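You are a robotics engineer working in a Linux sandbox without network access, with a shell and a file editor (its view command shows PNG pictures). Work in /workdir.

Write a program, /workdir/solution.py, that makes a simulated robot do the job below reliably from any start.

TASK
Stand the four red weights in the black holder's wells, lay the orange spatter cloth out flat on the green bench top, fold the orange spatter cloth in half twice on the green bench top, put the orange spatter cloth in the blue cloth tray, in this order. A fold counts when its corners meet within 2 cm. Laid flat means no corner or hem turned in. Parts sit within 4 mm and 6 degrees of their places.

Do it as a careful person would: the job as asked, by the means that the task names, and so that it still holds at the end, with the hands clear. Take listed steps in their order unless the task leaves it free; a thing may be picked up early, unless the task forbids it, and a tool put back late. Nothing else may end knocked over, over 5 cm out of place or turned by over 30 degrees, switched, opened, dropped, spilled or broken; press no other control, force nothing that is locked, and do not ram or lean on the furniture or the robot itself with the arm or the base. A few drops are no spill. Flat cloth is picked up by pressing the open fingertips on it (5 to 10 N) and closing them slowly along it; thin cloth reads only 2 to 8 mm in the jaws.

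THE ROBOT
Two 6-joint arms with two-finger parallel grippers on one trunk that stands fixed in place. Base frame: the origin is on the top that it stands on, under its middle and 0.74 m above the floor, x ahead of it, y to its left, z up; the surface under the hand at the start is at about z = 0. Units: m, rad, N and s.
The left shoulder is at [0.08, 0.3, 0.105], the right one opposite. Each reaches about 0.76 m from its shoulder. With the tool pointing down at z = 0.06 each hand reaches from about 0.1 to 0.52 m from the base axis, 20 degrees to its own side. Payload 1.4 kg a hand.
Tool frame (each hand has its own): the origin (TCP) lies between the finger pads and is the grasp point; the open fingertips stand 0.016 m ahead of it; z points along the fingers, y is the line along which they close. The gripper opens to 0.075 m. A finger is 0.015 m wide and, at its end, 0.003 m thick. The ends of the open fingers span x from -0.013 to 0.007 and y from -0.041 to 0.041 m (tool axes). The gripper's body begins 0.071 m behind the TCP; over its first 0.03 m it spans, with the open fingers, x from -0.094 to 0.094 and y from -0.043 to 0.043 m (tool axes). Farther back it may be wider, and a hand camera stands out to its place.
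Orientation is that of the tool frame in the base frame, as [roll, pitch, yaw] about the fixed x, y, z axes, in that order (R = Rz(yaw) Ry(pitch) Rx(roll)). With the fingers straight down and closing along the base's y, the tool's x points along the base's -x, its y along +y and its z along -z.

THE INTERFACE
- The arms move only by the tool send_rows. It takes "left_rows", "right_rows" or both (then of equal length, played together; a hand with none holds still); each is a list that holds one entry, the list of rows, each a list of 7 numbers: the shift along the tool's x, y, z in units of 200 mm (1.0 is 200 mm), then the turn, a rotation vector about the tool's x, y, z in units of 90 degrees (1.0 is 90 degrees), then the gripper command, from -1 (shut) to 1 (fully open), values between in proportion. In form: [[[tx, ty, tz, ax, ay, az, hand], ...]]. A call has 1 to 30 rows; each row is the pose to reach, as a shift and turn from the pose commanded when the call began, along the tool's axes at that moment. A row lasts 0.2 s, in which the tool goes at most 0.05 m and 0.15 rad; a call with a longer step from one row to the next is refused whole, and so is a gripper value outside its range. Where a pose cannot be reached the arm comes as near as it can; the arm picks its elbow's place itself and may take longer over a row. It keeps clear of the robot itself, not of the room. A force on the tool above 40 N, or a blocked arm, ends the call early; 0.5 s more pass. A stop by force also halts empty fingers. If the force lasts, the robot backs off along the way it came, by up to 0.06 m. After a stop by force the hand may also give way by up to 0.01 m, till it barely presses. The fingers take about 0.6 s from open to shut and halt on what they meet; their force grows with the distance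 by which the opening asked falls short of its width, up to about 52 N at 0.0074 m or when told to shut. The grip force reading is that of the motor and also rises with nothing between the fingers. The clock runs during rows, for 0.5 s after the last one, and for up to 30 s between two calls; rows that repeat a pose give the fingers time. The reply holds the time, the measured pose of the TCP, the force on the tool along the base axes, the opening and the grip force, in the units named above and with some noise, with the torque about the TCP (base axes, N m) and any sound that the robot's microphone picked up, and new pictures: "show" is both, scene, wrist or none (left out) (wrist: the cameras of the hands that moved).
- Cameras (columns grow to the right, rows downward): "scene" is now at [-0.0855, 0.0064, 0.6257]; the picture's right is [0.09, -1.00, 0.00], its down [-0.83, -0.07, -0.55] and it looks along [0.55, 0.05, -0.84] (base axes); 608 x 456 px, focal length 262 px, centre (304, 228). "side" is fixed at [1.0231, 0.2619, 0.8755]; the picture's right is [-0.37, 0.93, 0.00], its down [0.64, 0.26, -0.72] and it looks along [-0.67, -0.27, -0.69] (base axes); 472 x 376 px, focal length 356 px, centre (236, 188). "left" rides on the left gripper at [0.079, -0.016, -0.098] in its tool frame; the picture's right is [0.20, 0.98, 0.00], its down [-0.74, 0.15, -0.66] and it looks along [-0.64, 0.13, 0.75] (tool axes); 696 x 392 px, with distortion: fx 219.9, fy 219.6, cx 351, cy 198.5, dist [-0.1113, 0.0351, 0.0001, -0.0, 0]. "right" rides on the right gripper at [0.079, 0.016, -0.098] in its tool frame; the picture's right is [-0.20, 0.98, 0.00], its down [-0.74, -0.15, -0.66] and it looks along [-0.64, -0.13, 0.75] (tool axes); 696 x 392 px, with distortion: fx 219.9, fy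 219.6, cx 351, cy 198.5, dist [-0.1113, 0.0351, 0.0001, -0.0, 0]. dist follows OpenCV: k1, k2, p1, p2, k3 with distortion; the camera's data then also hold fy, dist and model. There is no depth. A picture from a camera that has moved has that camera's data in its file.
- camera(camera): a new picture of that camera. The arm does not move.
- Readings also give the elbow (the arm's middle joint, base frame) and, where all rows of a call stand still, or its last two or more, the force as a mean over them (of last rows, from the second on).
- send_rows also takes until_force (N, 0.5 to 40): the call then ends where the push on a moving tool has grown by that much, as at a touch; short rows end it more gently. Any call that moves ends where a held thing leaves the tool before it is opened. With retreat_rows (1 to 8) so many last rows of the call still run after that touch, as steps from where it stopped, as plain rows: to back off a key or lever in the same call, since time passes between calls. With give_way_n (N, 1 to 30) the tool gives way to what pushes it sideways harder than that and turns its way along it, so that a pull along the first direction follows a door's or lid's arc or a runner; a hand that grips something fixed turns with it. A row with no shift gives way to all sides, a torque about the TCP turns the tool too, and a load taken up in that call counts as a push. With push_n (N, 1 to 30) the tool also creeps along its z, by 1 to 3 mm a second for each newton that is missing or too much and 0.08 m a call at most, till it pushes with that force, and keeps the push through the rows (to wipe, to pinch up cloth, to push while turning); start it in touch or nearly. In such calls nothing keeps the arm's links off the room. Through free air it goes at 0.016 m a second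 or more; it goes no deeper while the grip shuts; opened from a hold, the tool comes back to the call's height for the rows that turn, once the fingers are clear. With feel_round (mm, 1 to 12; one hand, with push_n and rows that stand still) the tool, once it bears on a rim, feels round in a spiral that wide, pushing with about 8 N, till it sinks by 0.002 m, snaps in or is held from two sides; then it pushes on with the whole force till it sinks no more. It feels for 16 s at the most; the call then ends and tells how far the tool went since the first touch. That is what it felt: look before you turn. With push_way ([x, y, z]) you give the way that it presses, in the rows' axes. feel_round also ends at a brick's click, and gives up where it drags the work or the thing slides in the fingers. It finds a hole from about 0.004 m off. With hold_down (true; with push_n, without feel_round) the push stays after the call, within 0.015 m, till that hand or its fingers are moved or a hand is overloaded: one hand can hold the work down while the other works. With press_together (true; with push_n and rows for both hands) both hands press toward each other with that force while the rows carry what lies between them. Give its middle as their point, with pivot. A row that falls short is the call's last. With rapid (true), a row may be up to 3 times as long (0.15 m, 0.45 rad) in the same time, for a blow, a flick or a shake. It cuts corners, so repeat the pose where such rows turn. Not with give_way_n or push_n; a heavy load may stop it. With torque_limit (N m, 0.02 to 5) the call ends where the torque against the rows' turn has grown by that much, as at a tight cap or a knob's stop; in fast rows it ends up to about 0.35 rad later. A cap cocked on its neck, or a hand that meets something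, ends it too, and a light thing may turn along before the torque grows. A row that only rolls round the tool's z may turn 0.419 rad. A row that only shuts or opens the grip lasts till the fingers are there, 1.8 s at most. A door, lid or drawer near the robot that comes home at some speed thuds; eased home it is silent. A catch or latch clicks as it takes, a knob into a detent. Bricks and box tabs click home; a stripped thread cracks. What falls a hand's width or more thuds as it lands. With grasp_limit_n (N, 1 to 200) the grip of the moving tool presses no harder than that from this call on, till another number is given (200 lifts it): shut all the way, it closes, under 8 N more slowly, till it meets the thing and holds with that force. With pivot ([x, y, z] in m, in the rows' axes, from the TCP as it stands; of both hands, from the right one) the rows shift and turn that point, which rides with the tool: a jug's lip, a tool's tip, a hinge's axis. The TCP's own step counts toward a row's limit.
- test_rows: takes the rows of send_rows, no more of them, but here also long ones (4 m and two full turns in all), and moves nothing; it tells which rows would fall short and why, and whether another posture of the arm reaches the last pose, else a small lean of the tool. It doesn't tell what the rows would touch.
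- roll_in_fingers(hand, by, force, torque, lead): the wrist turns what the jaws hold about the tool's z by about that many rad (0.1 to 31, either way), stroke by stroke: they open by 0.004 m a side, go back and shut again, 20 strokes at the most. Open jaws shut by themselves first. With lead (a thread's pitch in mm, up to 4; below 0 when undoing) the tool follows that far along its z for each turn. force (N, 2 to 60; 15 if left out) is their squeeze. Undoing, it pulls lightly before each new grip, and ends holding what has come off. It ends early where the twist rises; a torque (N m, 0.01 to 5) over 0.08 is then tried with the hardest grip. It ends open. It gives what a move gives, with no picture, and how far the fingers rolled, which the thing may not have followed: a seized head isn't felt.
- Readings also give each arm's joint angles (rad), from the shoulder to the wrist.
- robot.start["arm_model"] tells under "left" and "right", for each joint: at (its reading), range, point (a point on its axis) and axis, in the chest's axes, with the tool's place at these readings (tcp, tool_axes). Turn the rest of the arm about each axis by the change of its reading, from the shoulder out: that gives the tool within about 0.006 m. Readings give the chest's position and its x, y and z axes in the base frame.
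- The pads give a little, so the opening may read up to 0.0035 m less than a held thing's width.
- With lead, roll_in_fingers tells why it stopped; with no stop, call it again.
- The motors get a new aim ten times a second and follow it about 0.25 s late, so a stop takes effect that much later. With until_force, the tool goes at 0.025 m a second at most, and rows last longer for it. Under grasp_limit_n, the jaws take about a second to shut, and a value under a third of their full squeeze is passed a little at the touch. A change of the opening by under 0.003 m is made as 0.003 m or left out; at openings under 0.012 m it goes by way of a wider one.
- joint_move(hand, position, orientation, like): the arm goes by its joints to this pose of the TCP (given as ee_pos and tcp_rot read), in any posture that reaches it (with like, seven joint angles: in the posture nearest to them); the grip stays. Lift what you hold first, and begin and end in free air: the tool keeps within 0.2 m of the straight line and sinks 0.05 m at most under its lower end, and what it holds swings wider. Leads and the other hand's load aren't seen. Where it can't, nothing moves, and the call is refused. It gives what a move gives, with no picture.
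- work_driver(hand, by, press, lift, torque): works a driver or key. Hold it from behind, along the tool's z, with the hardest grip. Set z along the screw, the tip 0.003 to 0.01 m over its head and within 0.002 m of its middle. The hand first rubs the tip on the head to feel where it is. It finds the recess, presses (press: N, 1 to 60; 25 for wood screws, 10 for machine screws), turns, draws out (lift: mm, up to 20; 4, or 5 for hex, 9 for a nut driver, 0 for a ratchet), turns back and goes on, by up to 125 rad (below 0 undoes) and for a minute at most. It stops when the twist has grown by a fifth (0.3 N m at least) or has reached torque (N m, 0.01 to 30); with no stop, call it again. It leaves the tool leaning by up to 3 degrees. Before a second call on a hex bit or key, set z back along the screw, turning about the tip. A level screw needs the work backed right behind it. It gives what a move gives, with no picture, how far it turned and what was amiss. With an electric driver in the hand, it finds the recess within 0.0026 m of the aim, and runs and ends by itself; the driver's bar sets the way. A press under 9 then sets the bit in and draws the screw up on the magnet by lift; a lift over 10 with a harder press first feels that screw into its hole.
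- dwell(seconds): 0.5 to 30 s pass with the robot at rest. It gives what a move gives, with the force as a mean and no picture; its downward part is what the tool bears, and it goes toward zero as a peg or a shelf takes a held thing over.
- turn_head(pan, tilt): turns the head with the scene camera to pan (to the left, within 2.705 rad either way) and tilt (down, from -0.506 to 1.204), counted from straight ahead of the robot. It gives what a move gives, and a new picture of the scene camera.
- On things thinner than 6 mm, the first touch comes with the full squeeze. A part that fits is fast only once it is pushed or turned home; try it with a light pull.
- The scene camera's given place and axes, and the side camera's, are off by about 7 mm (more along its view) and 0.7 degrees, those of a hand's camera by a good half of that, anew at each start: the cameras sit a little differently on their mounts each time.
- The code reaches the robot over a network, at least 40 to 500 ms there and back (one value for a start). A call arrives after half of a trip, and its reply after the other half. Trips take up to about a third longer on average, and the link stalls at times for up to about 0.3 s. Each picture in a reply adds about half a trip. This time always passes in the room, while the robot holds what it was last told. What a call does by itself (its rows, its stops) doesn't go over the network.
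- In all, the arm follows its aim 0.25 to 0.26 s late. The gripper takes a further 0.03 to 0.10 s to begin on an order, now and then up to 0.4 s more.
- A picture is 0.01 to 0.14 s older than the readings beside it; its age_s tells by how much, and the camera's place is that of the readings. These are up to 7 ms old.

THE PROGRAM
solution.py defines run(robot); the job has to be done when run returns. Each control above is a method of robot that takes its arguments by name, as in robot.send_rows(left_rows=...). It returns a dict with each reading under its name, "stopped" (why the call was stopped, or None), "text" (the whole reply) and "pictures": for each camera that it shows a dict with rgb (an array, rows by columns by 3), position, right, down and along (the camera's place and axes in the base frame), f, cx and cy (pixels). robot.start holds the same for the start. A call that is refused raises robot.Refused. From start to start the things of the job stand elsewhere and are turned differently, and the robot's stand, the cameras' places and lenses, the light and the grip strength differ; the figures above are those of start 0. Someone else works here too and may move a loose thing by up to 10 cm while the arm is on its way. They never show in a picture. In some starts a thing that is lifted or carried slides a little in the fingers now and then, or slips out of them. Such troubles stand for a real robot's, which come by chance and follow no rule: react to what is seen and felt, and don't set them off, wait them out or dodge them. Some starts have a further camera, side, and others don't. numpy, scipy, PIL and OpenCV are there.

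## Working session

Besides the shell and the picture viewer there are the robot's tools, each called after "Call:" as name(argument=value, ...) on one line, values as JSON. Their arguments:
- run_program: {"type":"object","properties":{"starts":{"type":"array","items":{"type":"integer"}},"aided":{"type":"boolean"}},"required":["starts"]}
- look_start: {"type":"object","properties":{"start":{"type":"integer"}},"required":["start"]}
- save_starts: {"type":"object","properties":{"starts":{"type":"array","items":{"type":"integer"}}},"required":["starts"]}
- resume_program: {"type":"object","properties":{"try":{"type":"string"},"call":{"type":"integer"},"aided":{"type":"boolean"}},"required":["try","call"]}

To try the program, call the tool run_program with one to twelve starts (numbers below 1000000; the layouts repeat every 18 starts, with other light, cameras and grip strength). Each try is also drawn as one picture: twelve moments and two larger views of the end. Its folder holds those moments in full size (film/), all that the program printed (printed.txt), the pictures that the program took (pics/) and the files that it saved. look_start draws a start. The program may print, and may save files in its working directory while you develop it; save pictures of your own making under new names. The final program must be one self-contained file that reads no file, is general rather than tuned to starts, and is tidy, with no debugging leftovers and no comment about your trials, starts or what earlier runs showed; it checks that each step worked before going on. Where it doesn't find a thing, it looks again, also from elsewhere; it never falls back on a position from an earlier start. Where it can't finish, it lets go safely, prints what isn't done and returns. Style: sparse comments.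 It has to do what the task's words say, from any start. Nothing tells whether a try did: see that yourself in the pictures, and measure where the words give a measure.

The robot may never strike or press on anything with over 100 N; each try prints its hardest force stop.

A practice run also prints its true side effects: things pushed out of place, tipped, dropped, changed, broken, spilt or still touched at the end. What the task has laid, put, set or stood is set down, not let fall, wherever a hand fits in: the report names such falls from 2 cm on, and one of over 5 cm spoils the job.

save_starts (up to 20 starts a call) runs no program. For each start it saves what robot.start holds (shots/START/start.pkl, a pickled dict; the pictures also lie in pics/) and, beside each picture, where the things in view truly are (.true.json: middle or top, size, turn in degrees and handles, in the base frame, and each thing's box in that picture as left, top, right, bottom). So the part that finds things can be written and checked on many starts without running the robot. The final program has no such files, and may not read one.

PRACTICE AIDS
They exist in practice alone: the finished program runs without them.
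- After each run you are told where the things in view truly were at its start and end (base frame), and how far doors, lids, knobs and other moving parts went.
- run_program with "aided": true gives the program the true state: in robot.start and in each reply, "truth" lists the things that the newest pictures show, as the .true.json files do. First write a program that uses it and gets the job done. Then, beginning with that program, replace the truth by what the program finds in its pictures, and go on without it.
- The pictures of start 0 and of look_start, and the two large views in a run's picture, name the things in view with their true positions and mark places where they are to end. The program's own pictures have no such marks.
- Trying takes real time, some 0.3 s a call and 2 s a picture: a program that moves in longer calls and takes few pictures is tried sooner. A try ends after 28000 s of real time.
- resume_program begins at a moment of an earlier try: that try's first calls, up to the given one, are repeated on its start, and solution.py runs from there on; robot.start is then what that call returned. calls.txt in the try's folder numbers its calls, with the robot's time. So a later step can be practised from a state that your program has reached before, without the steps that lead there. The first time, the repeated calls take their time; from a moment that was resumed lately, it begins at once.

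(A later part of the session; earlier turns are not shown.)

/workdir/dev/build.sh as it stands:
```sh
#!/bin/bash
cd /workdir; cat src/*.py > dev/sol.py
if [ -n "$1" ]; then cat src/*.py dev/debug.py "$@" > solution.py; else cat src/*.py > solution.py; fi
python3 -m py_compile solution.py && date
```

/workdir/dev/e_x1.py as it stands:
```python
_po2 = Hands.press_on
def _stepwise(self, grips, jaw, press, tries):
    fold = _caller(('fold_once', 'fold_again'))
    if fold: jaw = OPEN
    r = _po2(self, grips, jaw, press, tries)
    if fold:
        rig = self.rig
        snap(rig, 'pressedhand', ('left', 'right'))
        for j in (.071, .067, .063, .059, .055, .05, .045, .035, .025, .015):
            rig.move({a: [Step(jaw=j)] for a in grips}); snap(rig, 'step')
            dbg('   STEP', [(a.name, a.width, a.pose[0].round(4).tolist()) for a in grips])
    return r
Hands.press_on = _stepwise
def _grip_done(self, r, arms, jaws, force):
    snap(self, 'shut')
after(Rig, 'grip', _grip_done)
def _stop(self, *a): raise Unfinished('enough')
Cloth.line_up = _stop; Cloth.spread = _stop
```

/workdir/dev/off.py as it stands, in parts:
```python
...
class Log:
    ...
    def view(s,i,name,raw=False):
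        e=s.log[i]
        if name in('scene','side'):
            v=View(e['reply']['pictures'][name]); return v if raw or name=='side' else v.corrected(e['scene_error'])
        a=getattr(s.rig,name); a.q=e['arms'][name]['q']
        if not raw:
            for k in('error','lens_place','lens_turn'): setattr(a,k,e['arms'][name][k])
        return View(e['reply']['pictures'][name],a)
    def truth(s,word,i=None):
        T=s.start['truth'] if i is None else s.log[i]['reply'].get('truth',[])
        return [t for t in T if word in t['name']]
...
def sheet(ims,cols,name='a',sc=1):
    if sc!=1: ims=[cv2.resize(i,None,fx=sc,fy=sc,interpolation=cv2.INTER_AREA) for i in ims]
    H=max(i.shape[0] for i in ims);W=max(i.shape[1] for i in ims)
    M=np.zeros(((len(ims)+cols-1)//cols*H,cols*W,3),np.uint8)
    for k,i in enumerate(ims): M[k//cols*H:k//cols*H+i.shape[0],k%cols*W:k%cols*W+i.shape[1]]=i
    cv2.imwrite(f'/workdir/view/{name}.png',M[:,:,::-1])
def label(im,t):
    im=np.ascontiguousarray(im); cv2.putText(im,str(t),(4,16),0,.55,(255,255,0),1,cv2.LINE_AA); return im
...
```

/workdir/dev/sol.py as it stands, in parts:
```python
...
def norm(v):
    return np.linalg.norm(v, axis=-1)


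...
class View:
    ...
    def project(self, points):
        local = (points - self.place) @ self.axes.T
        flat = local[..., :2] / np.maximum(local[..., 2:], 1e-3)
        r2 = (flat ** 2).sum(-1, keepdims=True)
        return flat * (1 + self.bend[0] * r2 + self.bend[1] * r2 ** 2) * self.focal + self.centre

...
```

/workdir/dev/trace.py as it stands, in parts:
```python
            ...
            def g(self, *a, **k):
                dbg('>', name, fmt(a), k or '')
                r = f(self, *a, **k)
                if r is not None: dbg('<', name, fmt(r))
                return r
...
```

```bash
cd /workdir/dev; ls -la --time-style=+%H:%M e_c*.py e_x1.py cl.py; for f in e_c8.py e_c9.py e_c10.py e_c11.py e_c12.py; do echo "=== $f"; head -c 2500 $f; done
```

```text
-rw-r--r-- 1 agent agent 11440 17:11 cl.py
-rw-r--r-- 1 agent agent  1096 14:42 e_c1.py
-rw-r--r-- 1 agent agent  1554 17:02 e_c10.py
-rw-r--r-- 1 agent agent  1911 17:11 e_c11.py
-rw-r--r-- 1 agent agent  1803 17:20 e_c12.py
-rw-r--r-- 1 agent agent   880 14:55 e_c2.py
-rw-r--r-- 1 agent agent  1665 15:38 e_c3.py
-rw-r--r-- 1 agent agent  1195 15:45 e_c4.py
-rw-r--r-- 1 agent agent  2003 16:08 e_c5.py
-rw-r--r-- 1 agent agent  1517 16:15 e_c6.py
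-rw-r--r-- 1 agent agent   860 16:27 e_c7.py
-rw-r--r-- 1 agent agent  1304 16:32 e_c8.py
-rw-r--r-- 1 agent agent  2149 16:42 e_c9.py
-rw-r--r-- 1 agent agent   899 14:11 e_cal.py
-rw-r--r-- 1 agent agent   749 00:13 e_x1.py
=== e_c8.py
@guarded
def run(robot):
    rig, b = resumed(robot); h = Hands(rig); A, B = rig.arms
    Y = np.array([0, 1.]); st = {}
    for a, p in ((A, np.array([.43, .215])), (B, np.array([.43, -.147]))):
        st[a] = p, h.stance(a, p, -a.side * Y, (1,), slack=0.)[1]
    rig.move({a: rig.route(a, h.touching(p, R, .05), R) + [Step(jaw=.074)] for a, (p, R) in st.items()})
    def C():
        rig.look(A); return tcloth()[0][:, 0] * 1000
    for press, rows in ((8., 2), (14., 7), (4., 7), (8., 20), (22., 7)):
        rig.move({a: [Step(h.touching(p, R, .015), R), Step(h.touching(p, R), pace=.008), Step(press=press, rows=2)] for a, (p, R) in st.items()}, rest=2)
        c0 = C(); f = [a.force[2] for a in st]; x0 = [a.pose[0][0] for a in st]
        try: rig.move({a: [Step(jaw=.03, rows=rows)] for a in st}, rest=2)
        except Stopped: pass
        c1 = C(); tag('c%d' % press); x1 = [a.pose[0][0] for a in st]; w = [a.width for a in st]
        try: rig.move({a: [Step(jaw=.074, rows=rows)] for a in st}, rest=2)
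        except Stopped: pass
        c2 = C(); tag('o')
        dbg(press, rows, 'close Rt Rb Lb Lt', c1 - c0, 'open', c2 - c1, np.round(f, 1), np.round((np.array(x1) - x0) * 1000, 1), w)
        rig.move({a: [Step(press=0.), Step(h.touching(p, R, .015))] for a, (p, R) in st.items()})
=== e_c9.py
import re
@guarded
def run(robot):
    rig, b = resumed(robot); h = Hands(rig); A, B = rig.arms; mid = lane(b); dbg('mid', mid)
    C = snap(rig, 'flat'); Q = sides(C); l, r = (Q[0] + Q[1]) / 2, (Q[2] + Q[3]) / 2; e = unit(r - l); D = .018
    h.facing = {A: 1, B: 1}; h.lean = {A: 0., B: 0.}
    st = {A: (l + D * e, held(e, 1, 0.)), B: (r - D * e, held(-e, 1, 0.))}
    rig.move({a: rig.route(a, h.touching(p, R, .05), R) + [Step(jaw=.04)] for a, (p, R) in st.items()}, look=True); tag('hover')
    st = settle(h, st, .04, 10.); shut(h, st, 10.)
    span = norm(r - l) - 2 * D + .012; y = (l[1] + r[1]) / 2
    pair_go(h, pair_step(h, np.array([.39, y, .12]), e, span, 0., .02), pair_step(h, np.array([.42, y, .27]), e, span, .3))
    lay_over_edge(h, y, span, .235)
    rig.park(*rig.arms); C = snap(rig, 'fold1', ('scene', 'side')); dbg(mism(C))
    def test(poses):
        kw = {}
        for a, P in poses.items():
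            p, R = a.aim
            kw[a.name + '_rows'] = [[[*(R.T @ (q - p) / .2).tolist(), *(turn_of(R.T @ Q) / (np.pi / 2)).tolist(), 0.] for q, Q in P]]
        try: return rig.call('test_rows', **kw)['text']
        except robot.Refused as e: return 'REFUSED ' + str(e)
    rig.move({A: rig.route(A, np.array([.42, .08, .13]), tool(0, .1)), B: rig.route(B, np.array([.2, -.1, .13]), tool(0, .5))})
    ds = np.arange(.24, .1, -.01); X = np.array([1., 0]); Y = np.array([0, 1.])
    def show(t, *k):
        m = re.findall(r'\(row (\d+): ([^;]*)', t); dbg('MAP', *k, [('%.2f' % ds[int(k) - 1], w[8:50]) for k, w in m], t[:40] if not m else '')
    for fl in (0, .2, .4):
        for nl in (.4, .6, .8, 1.):
            show(test({A: [(at([.42, .04], .016), tool(0, fl)) for d in ds], B: [(at([.42 - d, .04], .016), tool(0, nl)) for d in ds]}), fl, nl)
    rig.move({A: [Step(np.array([.42, .2, .13]), held(-Y, -1, .3, .5, X))], B: [Step(np.array([.35, -.1, .13]), held(Y, 1, .5, .5, X))]})
    for fl in (0, .2, .4):
        for nl in (.2, .5, .8):
            show(test({A: [(at([.45, .15], .05), held(-Y, -1, fl, .5, X)) for d in ds], B: [(at([.45, .15 - d], .05), held(Y, 1, nl, .5, X)) for d in ds]}), 'end', fl, nl)
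=== e_c10.py
@guarded
def run(robot):
    rig, b = resumed(robot); h = Hands(rig); A, B = rig.arms; mid = lane(b)
    C = snap(rig, 'strip'); y = C[:, 1].mean(); X = np.array([1., 0]); D = .017; J = .06
    far, near = np.array([C[:, 0].mean() - D, y]), np.array([.243 + D - .003, y]); F, N = B, A
    h.facing = {F: -1, N: 1}; h.lean = {F: -.3, N: .6}
    st = {N: (near, held(X, 1, h.lean[N])), F: (far, held(-X, -1, h.lean[F]))}
    dbg([a.reaches(h.touching(*s), s[1]) for a, s in st.items()], [a.reaches(h.touching(*s) + .03 * UP, s[1]) for a, s in st.items()])
    for a, (p, R) in st.items():
        side = at([0, a.side * .1], 0)
        rig.go(a, *rig.route(a, h.touching(p, R) + .045 * UP + side, R), Step(h.touching(p, R) + .03 * UP, jaw=J), look=True); tag('hover')
    st = settle(h, st, J, 10.); shut(h, st, 10.)
    span = norm(far - near) + .008; c = (far + near) / 2
    U = lambda s: towards(-np.pi / 2 - F.side * (1 - s) * np.pi / 2)
    pair_go(h, pair_step(h, at(c, .1), U(.08), span, 0., .02), look=True); tag('lift'); snap(rig, 'lift', ('side',))
    pair_go(h, pair_step(h, at(c, .245), U(.35), span, .2), look=True); tag('hang'); snap(rig, 'hang', ('side',))
    steps = []
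    for s in (.55, .75, 1):
        h.lean[F] = -.3 + .4 * s
        steps.append(pair_step(h, at(c + s * ([.47, .0] - c), .26), U(s), span, .45 * s))
    pair_go(h, *steps); snap(rig, 'turned', ('side', 'scene'))
    lay_over_edge(h, .0, span, .27)
    rig.park(*rig.arms); C = snap(rig, 'fold2', ('scene', 'side')); dbg(norm(C[:, None, :2] - C[None, :, :2]).max())
=== e_c11.py
@guarded
def run(robot):
    rig, b = resumed(robot); h = Hands(rig); A, B = rig.arms; mid = lane(b)
    C = snap(rig, 'strip'); y = C[:, 1].mean(); X = np.array([1., 0]); D = .02; J = .074
    far, near = np.array([C[:, 0].mean() - D, y]), np.array([.243 + .014, y]); F, N = B, A
    h.facing = {F: -1, N: 1}; h.lean = {F: -.2, N: .6}
    st = {N: (near, held(X, 1, h.lean[N])), F: (far, held(-X, -1, h.lean[F]))}
    dbg([a.reaches(h.touching(*s), s[1]) for a, s in st.items()], [a.reaches(h.touching(*s) + .03 * UP, s[1]) for a, s in st.items()])
    for a, (p, R) in st.items():
        side = at([0, a.side * .1], 0)
        rig.go(a, *rig.route(a, h.touching(p, R) + .045 * UP + side, R), Step(h.touching(p, R) + .03 * UP, jaw=J))
    st = settle(h, st, J, 10.)
    if jaws(rig, st, [0., 0., 0.], grasp_limit_n=50):
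        rig.move({a: [Step(h.touching(p, R), R, 0., 10.), Step(rows=3)] for a, (p, R) in st.items()}, rest=0)
    dbgC(rig, F, 'shut'); dbg(gf(rig))
    rig.move({a: [Step(press=0.), Step(h.touching(p, R) + .025 * UP, pace=.012)] for a, (p, R) in st.items()}, rest=0, look=True); tag('pinched'); dbg(gf(rig))
    span = norm(far - near) + .005; c = (far + near) / 2
    U = lambda s: towards(-np.pi / 2 - F.side * (1 - s) * np.pi / 2)
    pair_go(h, pair_step(h, at(c, .1), U(.08), span, 0., .02), look=True); tag('lift'); dbg(gf(rig)); snap(rig, 'lift', ('side',))
    pair_go(h, pair_step(h, at(c, .245), U(.35), span, .2), look=True); tag('hang'); dbg(gf(rig)); snap(rig, 'hang', ('side',))
    steps = []
    for s in (.55, .75, 1):
        h.lean[F] = -.2 + .3 * s
        steps.append(pair_step(h, at(c + s * ([.47, .0] - c), .26), U(s), span, .45 * s))
    pair_go(h, *steps); dbg(gf(rig)); snap(rig, 'turned', ('side', 'scene'))
    lay_over_edge(h, .0, span, .3)
    rig.park(*rig.arms); C = snap(rig, 'fold2', ('scene', 'side')); dbg(norm(C[:, None, :2] - C[None, :, :2]).max())
=== e_c12.py
@guarded
def run(robot):
    rig, b = resumed(robot); h = Hands(rig); A, B = rig.arms
    C = snap(rig, 'packet'); P = Patch(rig.look(), .004)
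    c, size, ang = cv2.minAreaRect(P.rim.astype(np.float32)); c = np.array(c); dbg(c, size, ang)
    ax = lambda yaw: towards(np.pi / 2 + (yaw + np.pi / 4) % (np.pi / 2) - np.pi / 4)
    u, w = ax(np.radians(ang)), ax(b.tray[2]); g = c + u * (((P.rim - c) @ u).max() - .047); J = .074
    axes = lambda d: tool(bearing(d) - np.pi / 2, 0.)
    R = axes(u); st = {A: (g, R)}
    rig.go(A, *rig.route(A, h.touching(g, R) + .04 * UP, R), Step(jaw=J), look=True); tag('hover')
    st = settle(h, st, J, 10., tries=1)
    if jaws(rig, st, [0., 0., 0.], grasp_limit_n=50):
        rig.move({a: [Step(h.touching(p, R), R, 0., 10.), Step(rows=3)] for a, (p, R) in st.items()}, rest=0)
    dbgC(rig, A, 'shut')
    jaws(rig, st, [0., 0.], grasp_limit_n=200); jaws(rig, st, [0., 0.], grasp_limit_n=45)
    entry, goal = b.tray[:2] - .2 * w, b.tray[:2] + .065 * w; S = lambda p, z, d, **k: Step(h.touching(p, axes(d)) + z * UP, axes(d), press=0., **k)
    rig.go(A, Step(press=0.), S(g + .02 * u, .03, u, pace=.01), S(entry, .055, w, pace=.02), look=True); tag('entry'); dbg(gf(rig)); snap(rig, 'entry', ('side', 'scene'))
    rig.go(A, S(entry + .13 * w, .055, w, pace=.02)); snap(rig, 'over', ('side',))
    rig.go(A, S(goal - .03 * w, .04, w, pace=.02), S(goal, .012, w, pace=.01), look=True); tag('in'); snap(rig, 'in', ('side',))
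    rig.go(A, S(goal, .004, w, pace=.008), Step(press=7., rows=2))
    jaws(rig, st, [.02, .035, .05, J], grasp_limit_n=200); dbgC(rig, A, 'opened')
    rig.go(A, Step(press=0.), S(goal, .06, w, pace=.015), look=True); tag('up')
    rig.park(A); C = snap(rig, 'tray', ('scene', 'side')); dbg(norm(C[:, None, :2] - C[None, :, :2]).max())
```

```bash
cd /workdir/dev; cat debug.py off.py lay.py resume.py | cut -c1-240; for s in 170 174 175 179 181 182 183 184; do echo $s; grep -h "true misses\|true pinched\|true hanging" ../runs/061_start$s/dbg.txt | python3 -c "
import sys,ast,numpy as np
R=[(l.split()[0],l.split()[3],np.array(ast.literal_eval(l[l.index('[['):l.index(']]')+2]))) for l in sys.stdin]
o=None
for n,t,C in R:
    D=np.sort(np.linalg.norm(C[:,None]-C,axis=-1)[np.triu_indices(4,1)])
    if t=='misses' and D[0]>.1: o=None; continue
    if o is None and t=='misses':
        near=np.argsort(C[:,0])[:2]; far=np.argsort(C[:,0])[2:]; o=np.r_[near[np.argsort(-C[near,2])],far[np.argsort(-C[far,2])]]; C0=C
    if o is not None and t!='hanging': print('  ',n,t,np.round(1000*(C-C0)[o,0]*[1,1,-1,-1]).astype(int))
"; done
```

```text
# ================================================================ development only
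import pickle as _pk, time as _tm, traceback as _tb
_LOG = []; _OUT = open('dbg.txt', 'w'); _T = {'t': 0., 'truth': None, 'n': 0}
np.set_printoptions(suppress=True, linewidth=200, precision=4)
def dbg(*a):
    print('[%d %.0f]' % (_T['n'], _T['t']), *a, file=_OUT, flush=True)
def truth(word):
    return [t for t in (_T['truth'] or []) if word in t['name']]
def tcloth():
    t = truth('spatter')
    return (np.array(t[0]['own_corners']), t[0]['lies_open']) if t else (None, None)
_call = Rig.call
def _logged(self, name, **kw):
    r = _call(self, name, **kw)
    _T['n'] += 1; _T['t'] = r.get('t', _T['t'])
    if r.get('truth'): _T['truth'] = r['truth']
    st = {a.name: dict(q=a.q, goal_q=a.goal_q, error=a.error, lens_place=a.lens_place, lens_turn=a.lens_turn, way=a.way, aim=a.aim, jaw=a.jaw, press=a.press) for a in self.arms}
    _LOG.append(dict(n=_T['n'], name=name, kw={k: v for k, v in kw.items() if not k.endswith('_rows')}, reply=r, arms=st, scene_error=self.scene_error, wall=_tm.time()))
    if r.get('stopped'): dbg('STOPPED', r['stopped'])
    for k in r:
        if 'out of reach' in k: dbg('REACH', k[:5], r[k])
    txt = r.get('text', '')
    for line in txt.split('\n'):
        if name not in ('camera', 'test_rows') and not line.startswith(('t:', 'left', 'right', 'chest', 'head', 'stopped')): dbg('TEXT', line)
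    return r
Rig.call = _logged
def save_log(robot):
    _pk.dump(dict(start=robot.start, log=_LOG), open('log.pkl', 'wb'))
def guarded(f):
    def g(robot):
        _T['truth'] = robot.start.get('truth'); t0 = _tm.time()
        try:
            f(robot)
        except Exception:
            dbg(_tb.format_exc()); print(_tb.format_exc()[-400:])
        finally:
            dbg('real', round(_tm.time() - t0)); save_log(robot)
    return g
_BENCH = []
_binit = Bench.__init__
def _bi(self, rig): _binit(self, rig); _BENCH.append(self)
Bench.__init__ = _bi
_save = save_log
def save_log(robot):
    b = _BENCH[-1] if _BENCH else None
    extra = dict(holder=b.holder, tray=b.tray) if b else {}
    _pk.dump(dict(start=globals().get('_START', robot.start), log=_LOG, **extra), open('log.pkl', 'wb'))

_play = Rig.play
def _played(self, tracks, *a):
    try: _play(self, tracks, *a)
    finally:
        _LOG[-1]['after'] = {a.name: dict(q=a.q, goal_q=a.goal_q, error=a.error, lens_place=a.lens_place, lens_turn=a.lens_turn, way=a.way, aim=a.aim, jaw=a.jaw, press=a.press) for a in self.arms}
    for a in tracks:
        if norm(a.pose[0] - a.goal[0]) > .014: dbg('SHORT', a.name, 'goal', a.goal[0], 'is', a.pose[0])
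Rig.play = _played
def tag(t):
    _LOG[-1]['tag'] = '%d %s' % (_T['n'], t)
def snap(rig, t, cams=('scene',)):
    if not globals().get('SNAP', True): return
    views = rig.views
    for cam in cams:
        if cam == 'side' and 'side' not in globals().get('_START', rig.robot.start)['pictures']: continue
        rig.call('camera', camera=cam); tag(t)
    rig.views = views
    c, o = tcloth()
    if c is not None: dbg('   true', t, np.round(c, 3).tolist(), o)
def after(cls, name, f):
    g = getattr(cls, name)
    def h(self, *a, **k):
        r = g(self, *a, **k); f(self, r, *a, **k); return r
    setattr(cls, name, h)
def before(cls, name, f):
    g = getattr(cls, name)
    def h(self, *a, **k):
        f(self, *a, **k); return g(self, *a, **k)
    setattr(cls, name, h)
from sol import *
import sol,pickle,glob,os,sys
np.set_printoptions(suppress=True,linewidth=200,precision=4)
class Log:
    def __init__(s,d):
        L=pickle.load(open(d+'/log.pkl','rb')); s.start=L['start']; s.log=L['log']
        class R: start=L['start']
        s.holder,s.tray=L.get('holder'),L.get('tray')
        s.rig=Rig(R)
    def pics(s,name):
        return [i for i,e in enumerate(s.log) if name in e['reply'].get('pictures',{})]
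    def view(s,i,name,raw=False):
        e=s.log[i]
        if name in('scene','side'):
            v=View(e['reply']['pictures'][name]); return v if raw or name=='side' else v.corrected(e['scene_error'])
        a=getattr(s.rig,name); a.q=e['arms'][name]['q']
        if not raw:
            for k in('error','lens_place','lens_turn'): setattr(a,k,e['arms'][name][k])
        return View(e['reply']['pictures'][name],a)
    def truth(s,word,i=None):
        T=s.start['truth'] if i is None else s.log[i]['reply'].get('truth',[])
        return [t for t in T if word in t['name']]
def draw(v,outs,sc=1,flip=None):
    im=cv2.resize(v.rgb,None,fx=sc,fy=sc,interpolation=cv2.INTER_CUBIC) if sc!=1 else v.rgb.copy()
    for o in outs:
        for u in v.project(o if isinstance(o,np.ndarray) else o[1]):
            if np.abs(u).max()<5000: cv2.circle(im,tuple(np.round((u+.5)*sc-.5).astype(int)),1,(255,255,0),-1)
    return im[::-1,::-1].copy() if (hasattr(v,'q') if flip is None else flip) else im
def sheet(ims,cols,name='a',sc=1):
    if sc!=1: ims=[cv2.resize(i,None,fx=sc,fy=sc,interpolation=cv2.INTER_AREA) for i in ims]
    H=max(i.shape[0] for i in ims);W=max(i.shape[1] for i in ims)
    M=np.zeros(((len(ims)+cols-1)//cols*H,cols*W,3),np.uint8)
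    for k,i in enumerate(ims): M[k//cols*H:k//cols*H+i.shape[0],k%cols*W:k%cols*W+i.shape[1]]=i
    cv2.imwrite(f'/workdir/view/{name}.png',M[:,:,::-1])
def label(im,t):
    im=np.ascontiguousarray(im); cv2.putText(im,str(t),(4,16),0,.55,(255,255,0),1,cv2.LINE_AA); return im
def tagged(dirs,crop=None,cams=None,tags=None,sc=1,name='a',cols=None):
    rows=[]
    for d in dirs:
        L=Log(d); row=[]
        for i,e in enumerate(L.log):
            if 'tag' not in e or (tags and not any(e['tag'].startswith(t) for t in tags)): continue
            for cam in e['reply'].get('pictures',{}):
                if cams and cam not in cams: continue
                v=L.view(i,cam); im=v.rgb.copy()
                T=[t for t in e['reply'].get('truth',[]) if 'spatter' in t['name']]
                im=np.clip(im*(120/max(np.median(im[...,1]),60)),0,255).astype(np.uint8)
                P=v.project(np.array(T[0]['own_corners'])) if T else []
                if cam in('left','right'): im=im[::-1,::-1].copy(); P=np.array(im.shape[1::-1])-1-P if len(P) else P; box=(180,90,520,392)
                elif cam=='scene': box=(134,60,474,362)
                else:
                    u=v.project(np.array([.36,0,.15])).astype(int); x=np.clip(u[0]-135,0,im.shape[1]-270); y=np.clip(u[1]-120,0,im.shape[0]-240); box=(x,y,x+270,y+240)
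                k=340*sc/(box[2]-box[0]); im=cv2.resize(im[box[1]:box[3],box[0]:box[2]],None,fx=k,fy=k,interpolation=cv2.INTER_CUBIC if k>=1 else cv2.INTER_AREA)
                for j,p in enumerate(P):
                    if np.abs(p).max()<3000:
                        q=((p-box[:2]+.5)*k).astype(int); cv2.circle(im,tuple(q),1,(255,255,255),-1); cv2.putText(im,str(j),tuple(q+[3,-3]),0,.4,(255,255,255),1)
                row.append(label(im,d.split('start')[-1]+' '+e['tag']))
        rows.append(row)
    n=cols or max(map(len,rows))
    sheet([im for r in rows for im in r+[np.zeros((2,2,3),np.uint8)]*(-len(r)%n)],n,name)
import json,glob,numpy as np
LAY=[]
for s in range(18):
    T={}
    for f in glob.glob(f'/workdir/shots/{s}/pics/*.true.json'):
        for t in json.load(open(f))['things']: T[t['name']]=t
    tr=T['cloth tray']; b=[t for n,t in T.items() if 'bench' in n][0]
    LAY.append(dict(tray=np.r_[tr['top'][:2],np.radians(tr['yaw'])],holder=np.r_[np.add(b['top'][:2],[.075,-.36]),0],far=b['top'][0]+.36))
if __name__=='__main__':
    import cv2
    ims=[]
    for s,l in enumerate(LAY):
        im=np.full((260,420,3),255,np.uint8); P=lambda p:(int(240-p[1]*330),int(225-p[0]*330))
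        def box(c,h,col):
            R=np.array([[np.cos(c[2]),-np.sin(c[2])],[np.sin(c[2]),np.cos(c[2])]]); K=c[:2]+np.array([[1,1],[1,-1],[-1,-1],[-1,1]])*h@R.T
            cv2.polylines(im,[np.array([P(k) for k in K])],True,col,1); return K
        K=box(l['tray'],.14,(255,0,0)); H=box(l['holder'],.072,(0,0,0)); lo,hi=H[:,1].max(),K[:,1].min()
        box(np.array([l['far']-.225,(lo+hi)/2,0]),.205,(0,128,255)); cv2.line(im,P([l['far'],.7]),P([l['far'],-.5]),(0,150,0))
        for y in(-.3,0,.3): cv2.circle(im,P([.06*(y!=0),y]),16,(99,99,99))
        cv2.putText(im,'%d lane %.2f..%.2f w%.2f mid %.2f'%(s,lo,hi,hi-lo,(lo+hi)/2),(4,14),0,.5,(0,0,0)); ims.append(im)
    cv2.imwrite('/workdir/view/a.png',np.vstack([np.hstack((ims+[im*0]*2)[k:k+4]) for k in range(0,20,4)]))
"""usage: resume.py TRY CALL files...   builds solution.py with the state after that call embedded"""
import sys, pickle, base64, zlib, subprocess, numpy as np
d, n = '/workdir/runs/' + sys.argv[1], int(sys.argv[2])
L = pickle.load(open(d + '/log.pkl', 'rb'))
e = [e for e in L['log'] if e['n'] == n][0]
def plain(x):
    if isinstance(x, dict): return {k: plain(v) for k, v in x.items() if k not in ('rgb', 'text')}
    if isinstance(x, (list, tuple)): return [plain(v) for v in x]
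    if isinstance(x, np.ndarray): return x.tolist()
    if isinstance(x, np.generic): return x.item()
    return x
# the aim is updated after the call returns: take the state logged at the beginning of the next call if there is one
nxt = [x for x in L['log'] if x['n'] == n + 1]
arms = e.get('after') or (nxt[0]['arms'] if nxt and nxt[0]['name'] == 'camera' else e['arms'])
assert e['name'] == 'camera' or 'after' in e or (nxt and nxt[0]['name'] == 'camera'), 'resume at a camera call'
st = plain(dict(start=L['start'], arms=arms, scene_error=e['scene_error'], holder=L['holder'], tray=L['tray'], n=n, extra=e.get('extra', {})))
open('/workdir/dev/_state.py', 'w').write('\n_STATE = ' + repr(st) + '''
_START = _STATE['start']
def resumed(robot):
    class R: start = _START
    rig = Rig(R); rig.robot = robot
    for a in rig.arms:
        for k, v in _STATE['arms'][a.name].items():
            setattr(a, k, tuple(np.array(x) for x in v) if k == 'aim' else np.array(v) if isinstance(v, list) else v)
    rig.scene_error = np.array(_STATE['scene_error']); _T['n'] = _STATE['n']
    b = Bench(rig); b.holder, b.tray = np.array(_STATE['holder']), np.array(_STATE['tray'])
    b.holder_arm, b.tray_arm = sorted(rig.arms, key=lambda arm: norm(arm.base - b.holder[:2]))
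    b.view = rig.look(); b.edge = _STATE['extra'].get('edge') or b.far_edge(b.view)
    for a in rig.arms: a.obstacles = b.obstacles
    return rig, b
''')
subprocess.run(['/workdir/dev/build.sh', 'dev/_state.py'] + sys.argv[3:])
170
   [138 misses [0 0 0 0]
   [140 misses [0 0 0 1]
   [142 misses [0 0 0 1]
   [144 misses [16 16 18 19]
   [146 misses [16 15 18 19]
   [148 misses [16 15 18 19]
   [154 pinched [33 24 27 23]
174
   [178 misses [0 0 0 0]
   [180 misses [0 0 0 0]
   [182 misses [17 16 18 19]
   [186 pinched [33 32 36 37]
   [208 pinched [411 412   1  -2]
175
   [193 misses [0 0 0 0]
   [195 misses [0 0 0 0]
   [197 misses [0 0 0 0]
   [199 misses [16 16 19 19]
   [203 pinched [31 31 32 31]
179
   [237 misses [0 0 0 0]
   [239 misses [0 1 1 0]
   [241 misses [15 15 20 18]
   [243 misses [16 15 20 18]
   [245 misses [16 15 20 18]
181
   [238 misses [0 0 0 0]
   [240 misses [0 0 0 0]
   [242 misses [14 15 20 19]
   [244 misses [14 15 19 19]
   [248 pinched [28 28 40 40]
   [275 pinched [220 220 192 194]
182
   [136 misses [0 0 0 0]
   [138 misses [0 0 1 0]
   [140 misses [0 0 1 0]
   [142 misses [17 16 21 21]
183
   [159 misses [0 0 0 0]
   [161 misses [0 0 1 1]
   [163 misses [0 0 2 2]
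   [165 misses [17 17 19 20]
   [169 pinched [36 36 48 36]
184
   [220 misses [0 0 0 0]
   [222 misses [0 0 0 0]
   [224 misses [0 0 0 1]
   [226 misses [16 16 20 20]
   [228 misses [17 17 20 20]
   [230 misses [17 17 20 20]
```

```bash
cd /workdir/dev; python3 - <<'E'
from off import *
ims=[]
for d in sorted(glob.glob('/workdir/runs/02[6-9]_*')+glob.glob('/workdir/runs/030_*')):
    L=Log(d)
    for i,e in enumerate(L.log):
        if any(k in e.get('tag','') for k in('pinched','lift','hang')):
            for cam in e['reply'].get('pictures',{}):
                if cam in('left','right'):
                    im=e['reply']['pictures'][cam]['rgb'][::-1,::-1][60:330,200:500]
                    ims.append(label(cv2.resize(im,None,fx=1.6,fy=1.6,interpolation=cv2.INTER_CUBIC),d[-10:]+' '+e['tag']+' '+cam))
print(len(ims)); sheet(ims[:12],4)
E
```

```text
12
```

View /workdir/view/a.png

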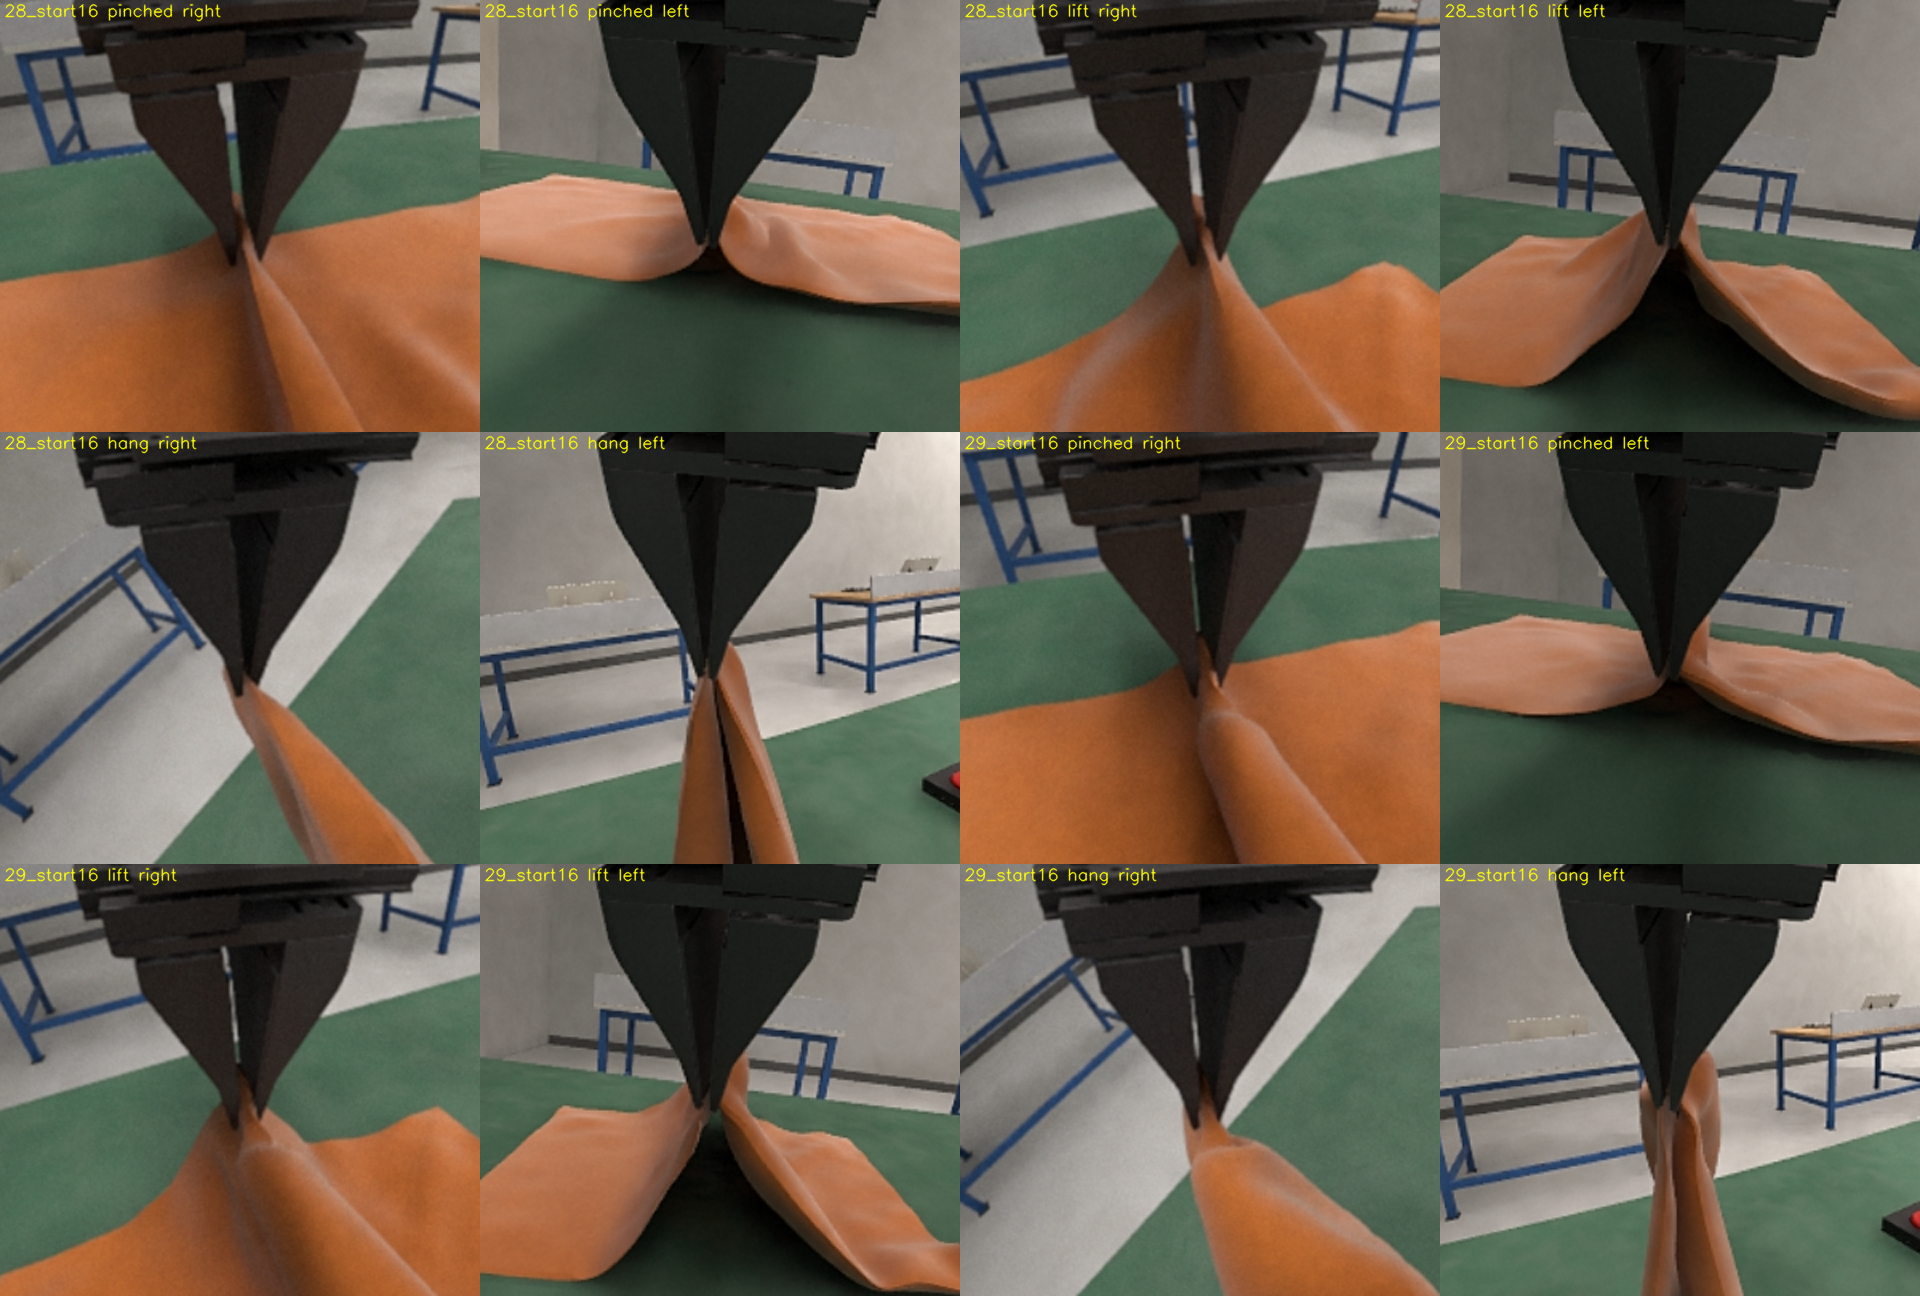

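```bash
cd /workdir/dev; cat > t_ridge.py <<'E'
from off import *
ims=[]
for d in sorted(sum((glob.glob('/workdir/runs/'+a) for a in sys.argv[1:]),[])):
    L=Log(d)
    for i,e in enumerate(L.log):
        t=e.get('tag','')
        if ('pinched' in t or 'half' in t and os.environ.get('H')) and 'scene' in e['reply'].get('pictures',{}):
            C=np.array(L.truth('spatter',i)[0]['own_corners']); g=np.sort(norm(C[:,None]-C)[np.triu_indices(4,1)])
            if not(g[1]<.04 and g[2]>.25): continue
            j=next((k for k in range(i,min(i+14,len(L.log))) if 'hanging' in L.log[k].get('tag','')),None)
            z=np.array(L.truth('spatter',j)[0]['own_corners'])[:,2] if j else np.zeros(4)
            a,b=(np.array(e['reply'][n+'_ee_pos']) for n in('left','right')); c=(a+b)/2
            v=L.view(i,'scene'); u=v.project(c); k=4.3; M=np.array([[k,0,240-k*u[0]],[0,k,110-k*u[1]]])
            im=cv2.warpAffine(v.rgb,M,(480,220),flags=cv2.INTER_CUBIC); im=np.clip(im*(200/np.percentile(im[...,0],90)),0,255).astype(np.uint8)
            ims.append(label(im,'%s %s open %s ptp %d w %.4f %.4f'%(d[-3:],t[:8],'L' if C[:,1].mean()>c[1] else 'R',1000*np.ptp(z),e['reply']['left_width'],e['reply']['right_width'])))
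sheet(ims[:28],4)
E
python3 t_ridge.py '050*' '055*' '061*'
```

```text
Traceback (most recent call last):
  File "/workdir/dev/t_ridge.py", line 12, in <module>
    a,b=(np.array(e['reply'][n+'_ee_pos']) for n in('left','right')); c=(a+b)/2
    ^^^
  File "/workdir/dev/t_ridge.py", line 12, in <genexpr>
    a,b=(np.array(e['reply'][n+'_ee_pos']) for n in('left','right')); c=(a+b)/2
                  ~~~~~~~~~~^^^^^^^^^^^^^
KeyError: 'left_ee_pos'
```

View /workdir/view/a.png

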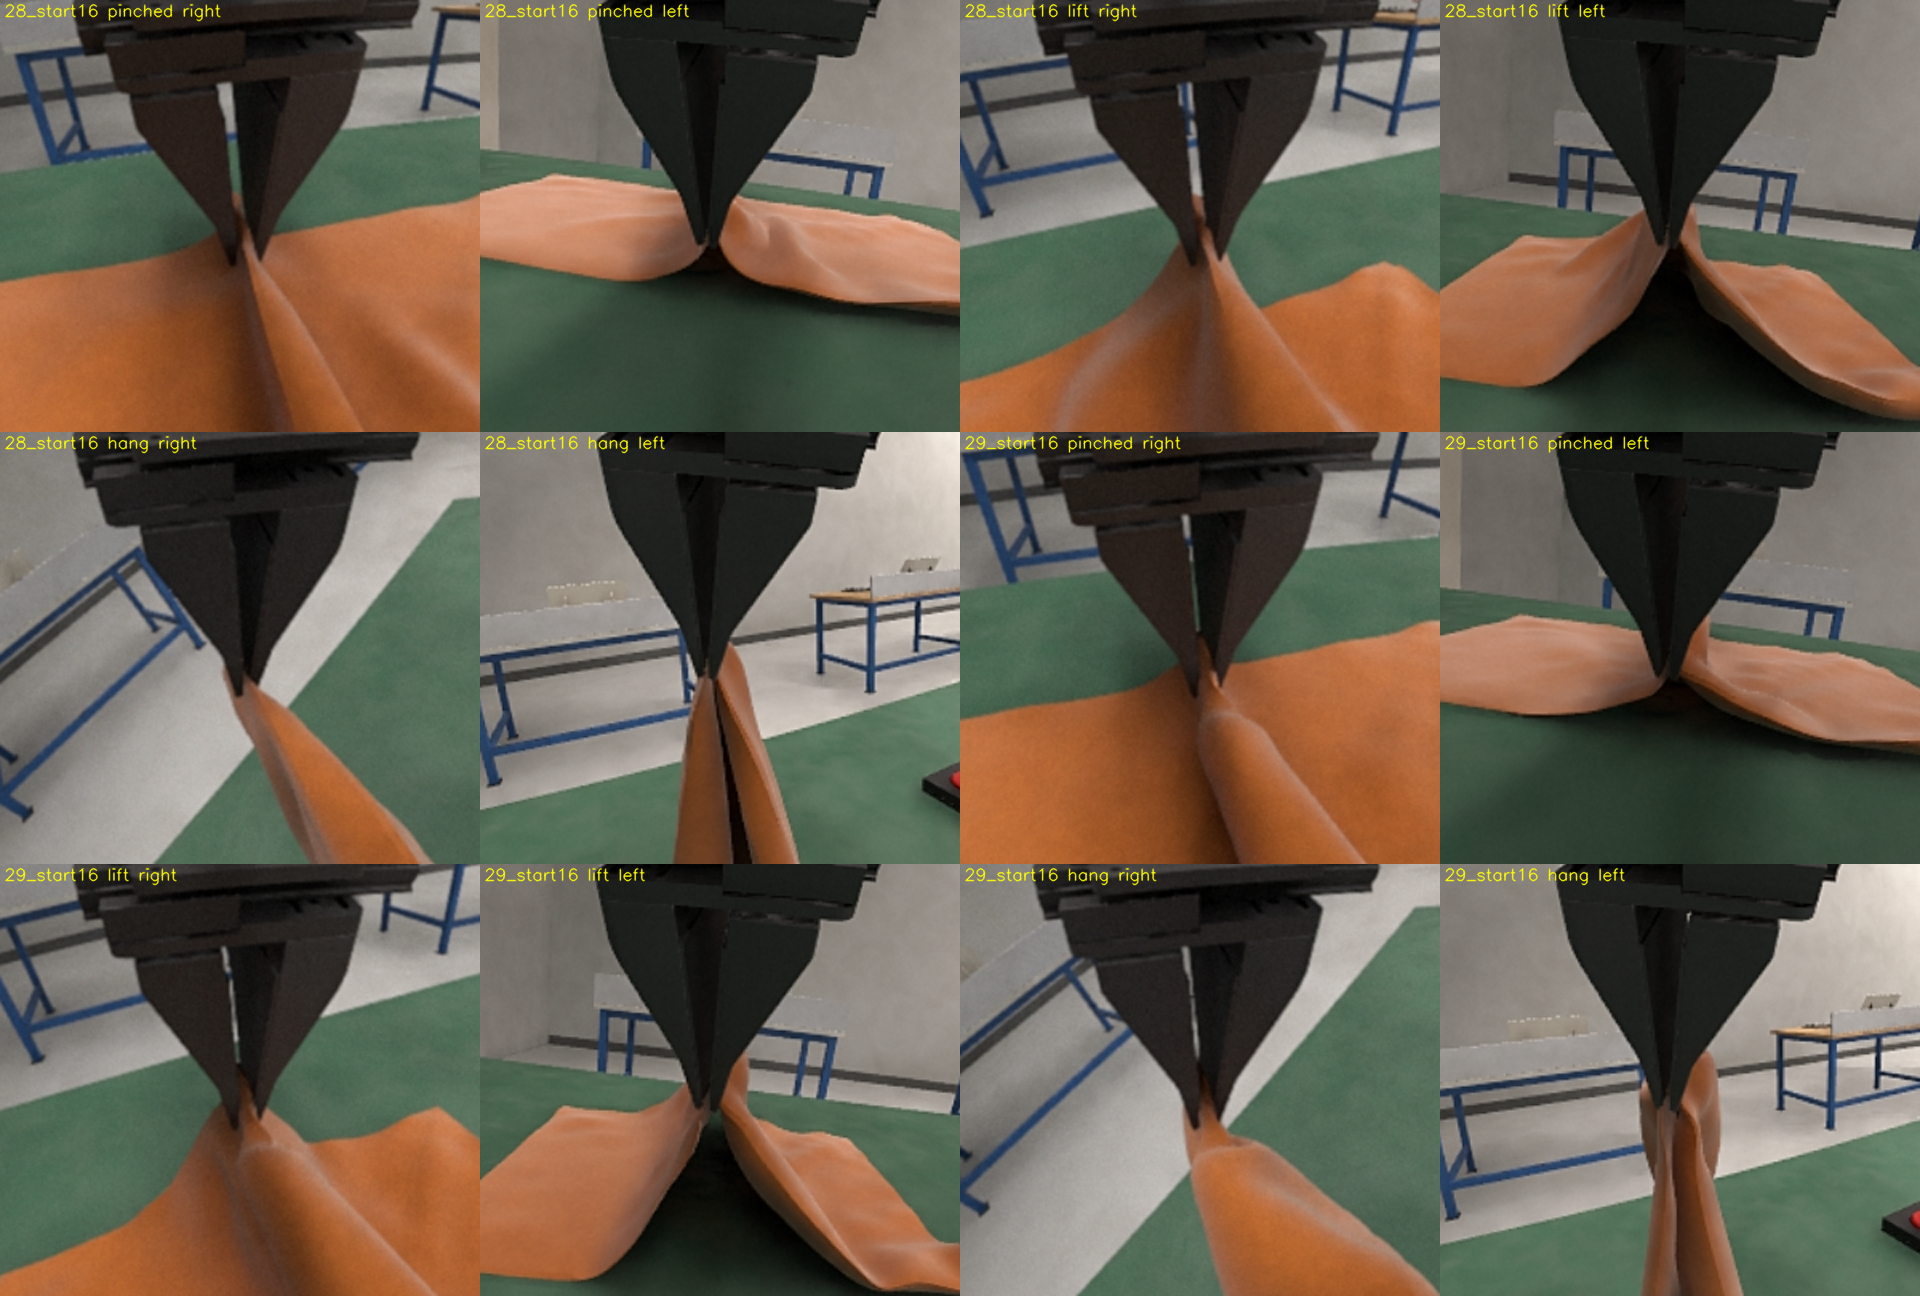

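```bash
cd /workdir/dev; sed -i "s/a,b=(np.array(e\['reply'\]\[n+'_ee_pos'\])/r=next(x['reply'] for x in L.log[i::-1] if 'left_ee_pos' in x['reply']); a,b=(np.array(r[n+'_ee_pos'])/; s/e\['reply'\]\['left_width'\],e\['reply'\]\['right_width'\]/r['left_width'],r['right_width']/" t_ridge.py; python3 t_ridge.py '050*' '055*' '061*' && echo ok
```

```text
ok
```

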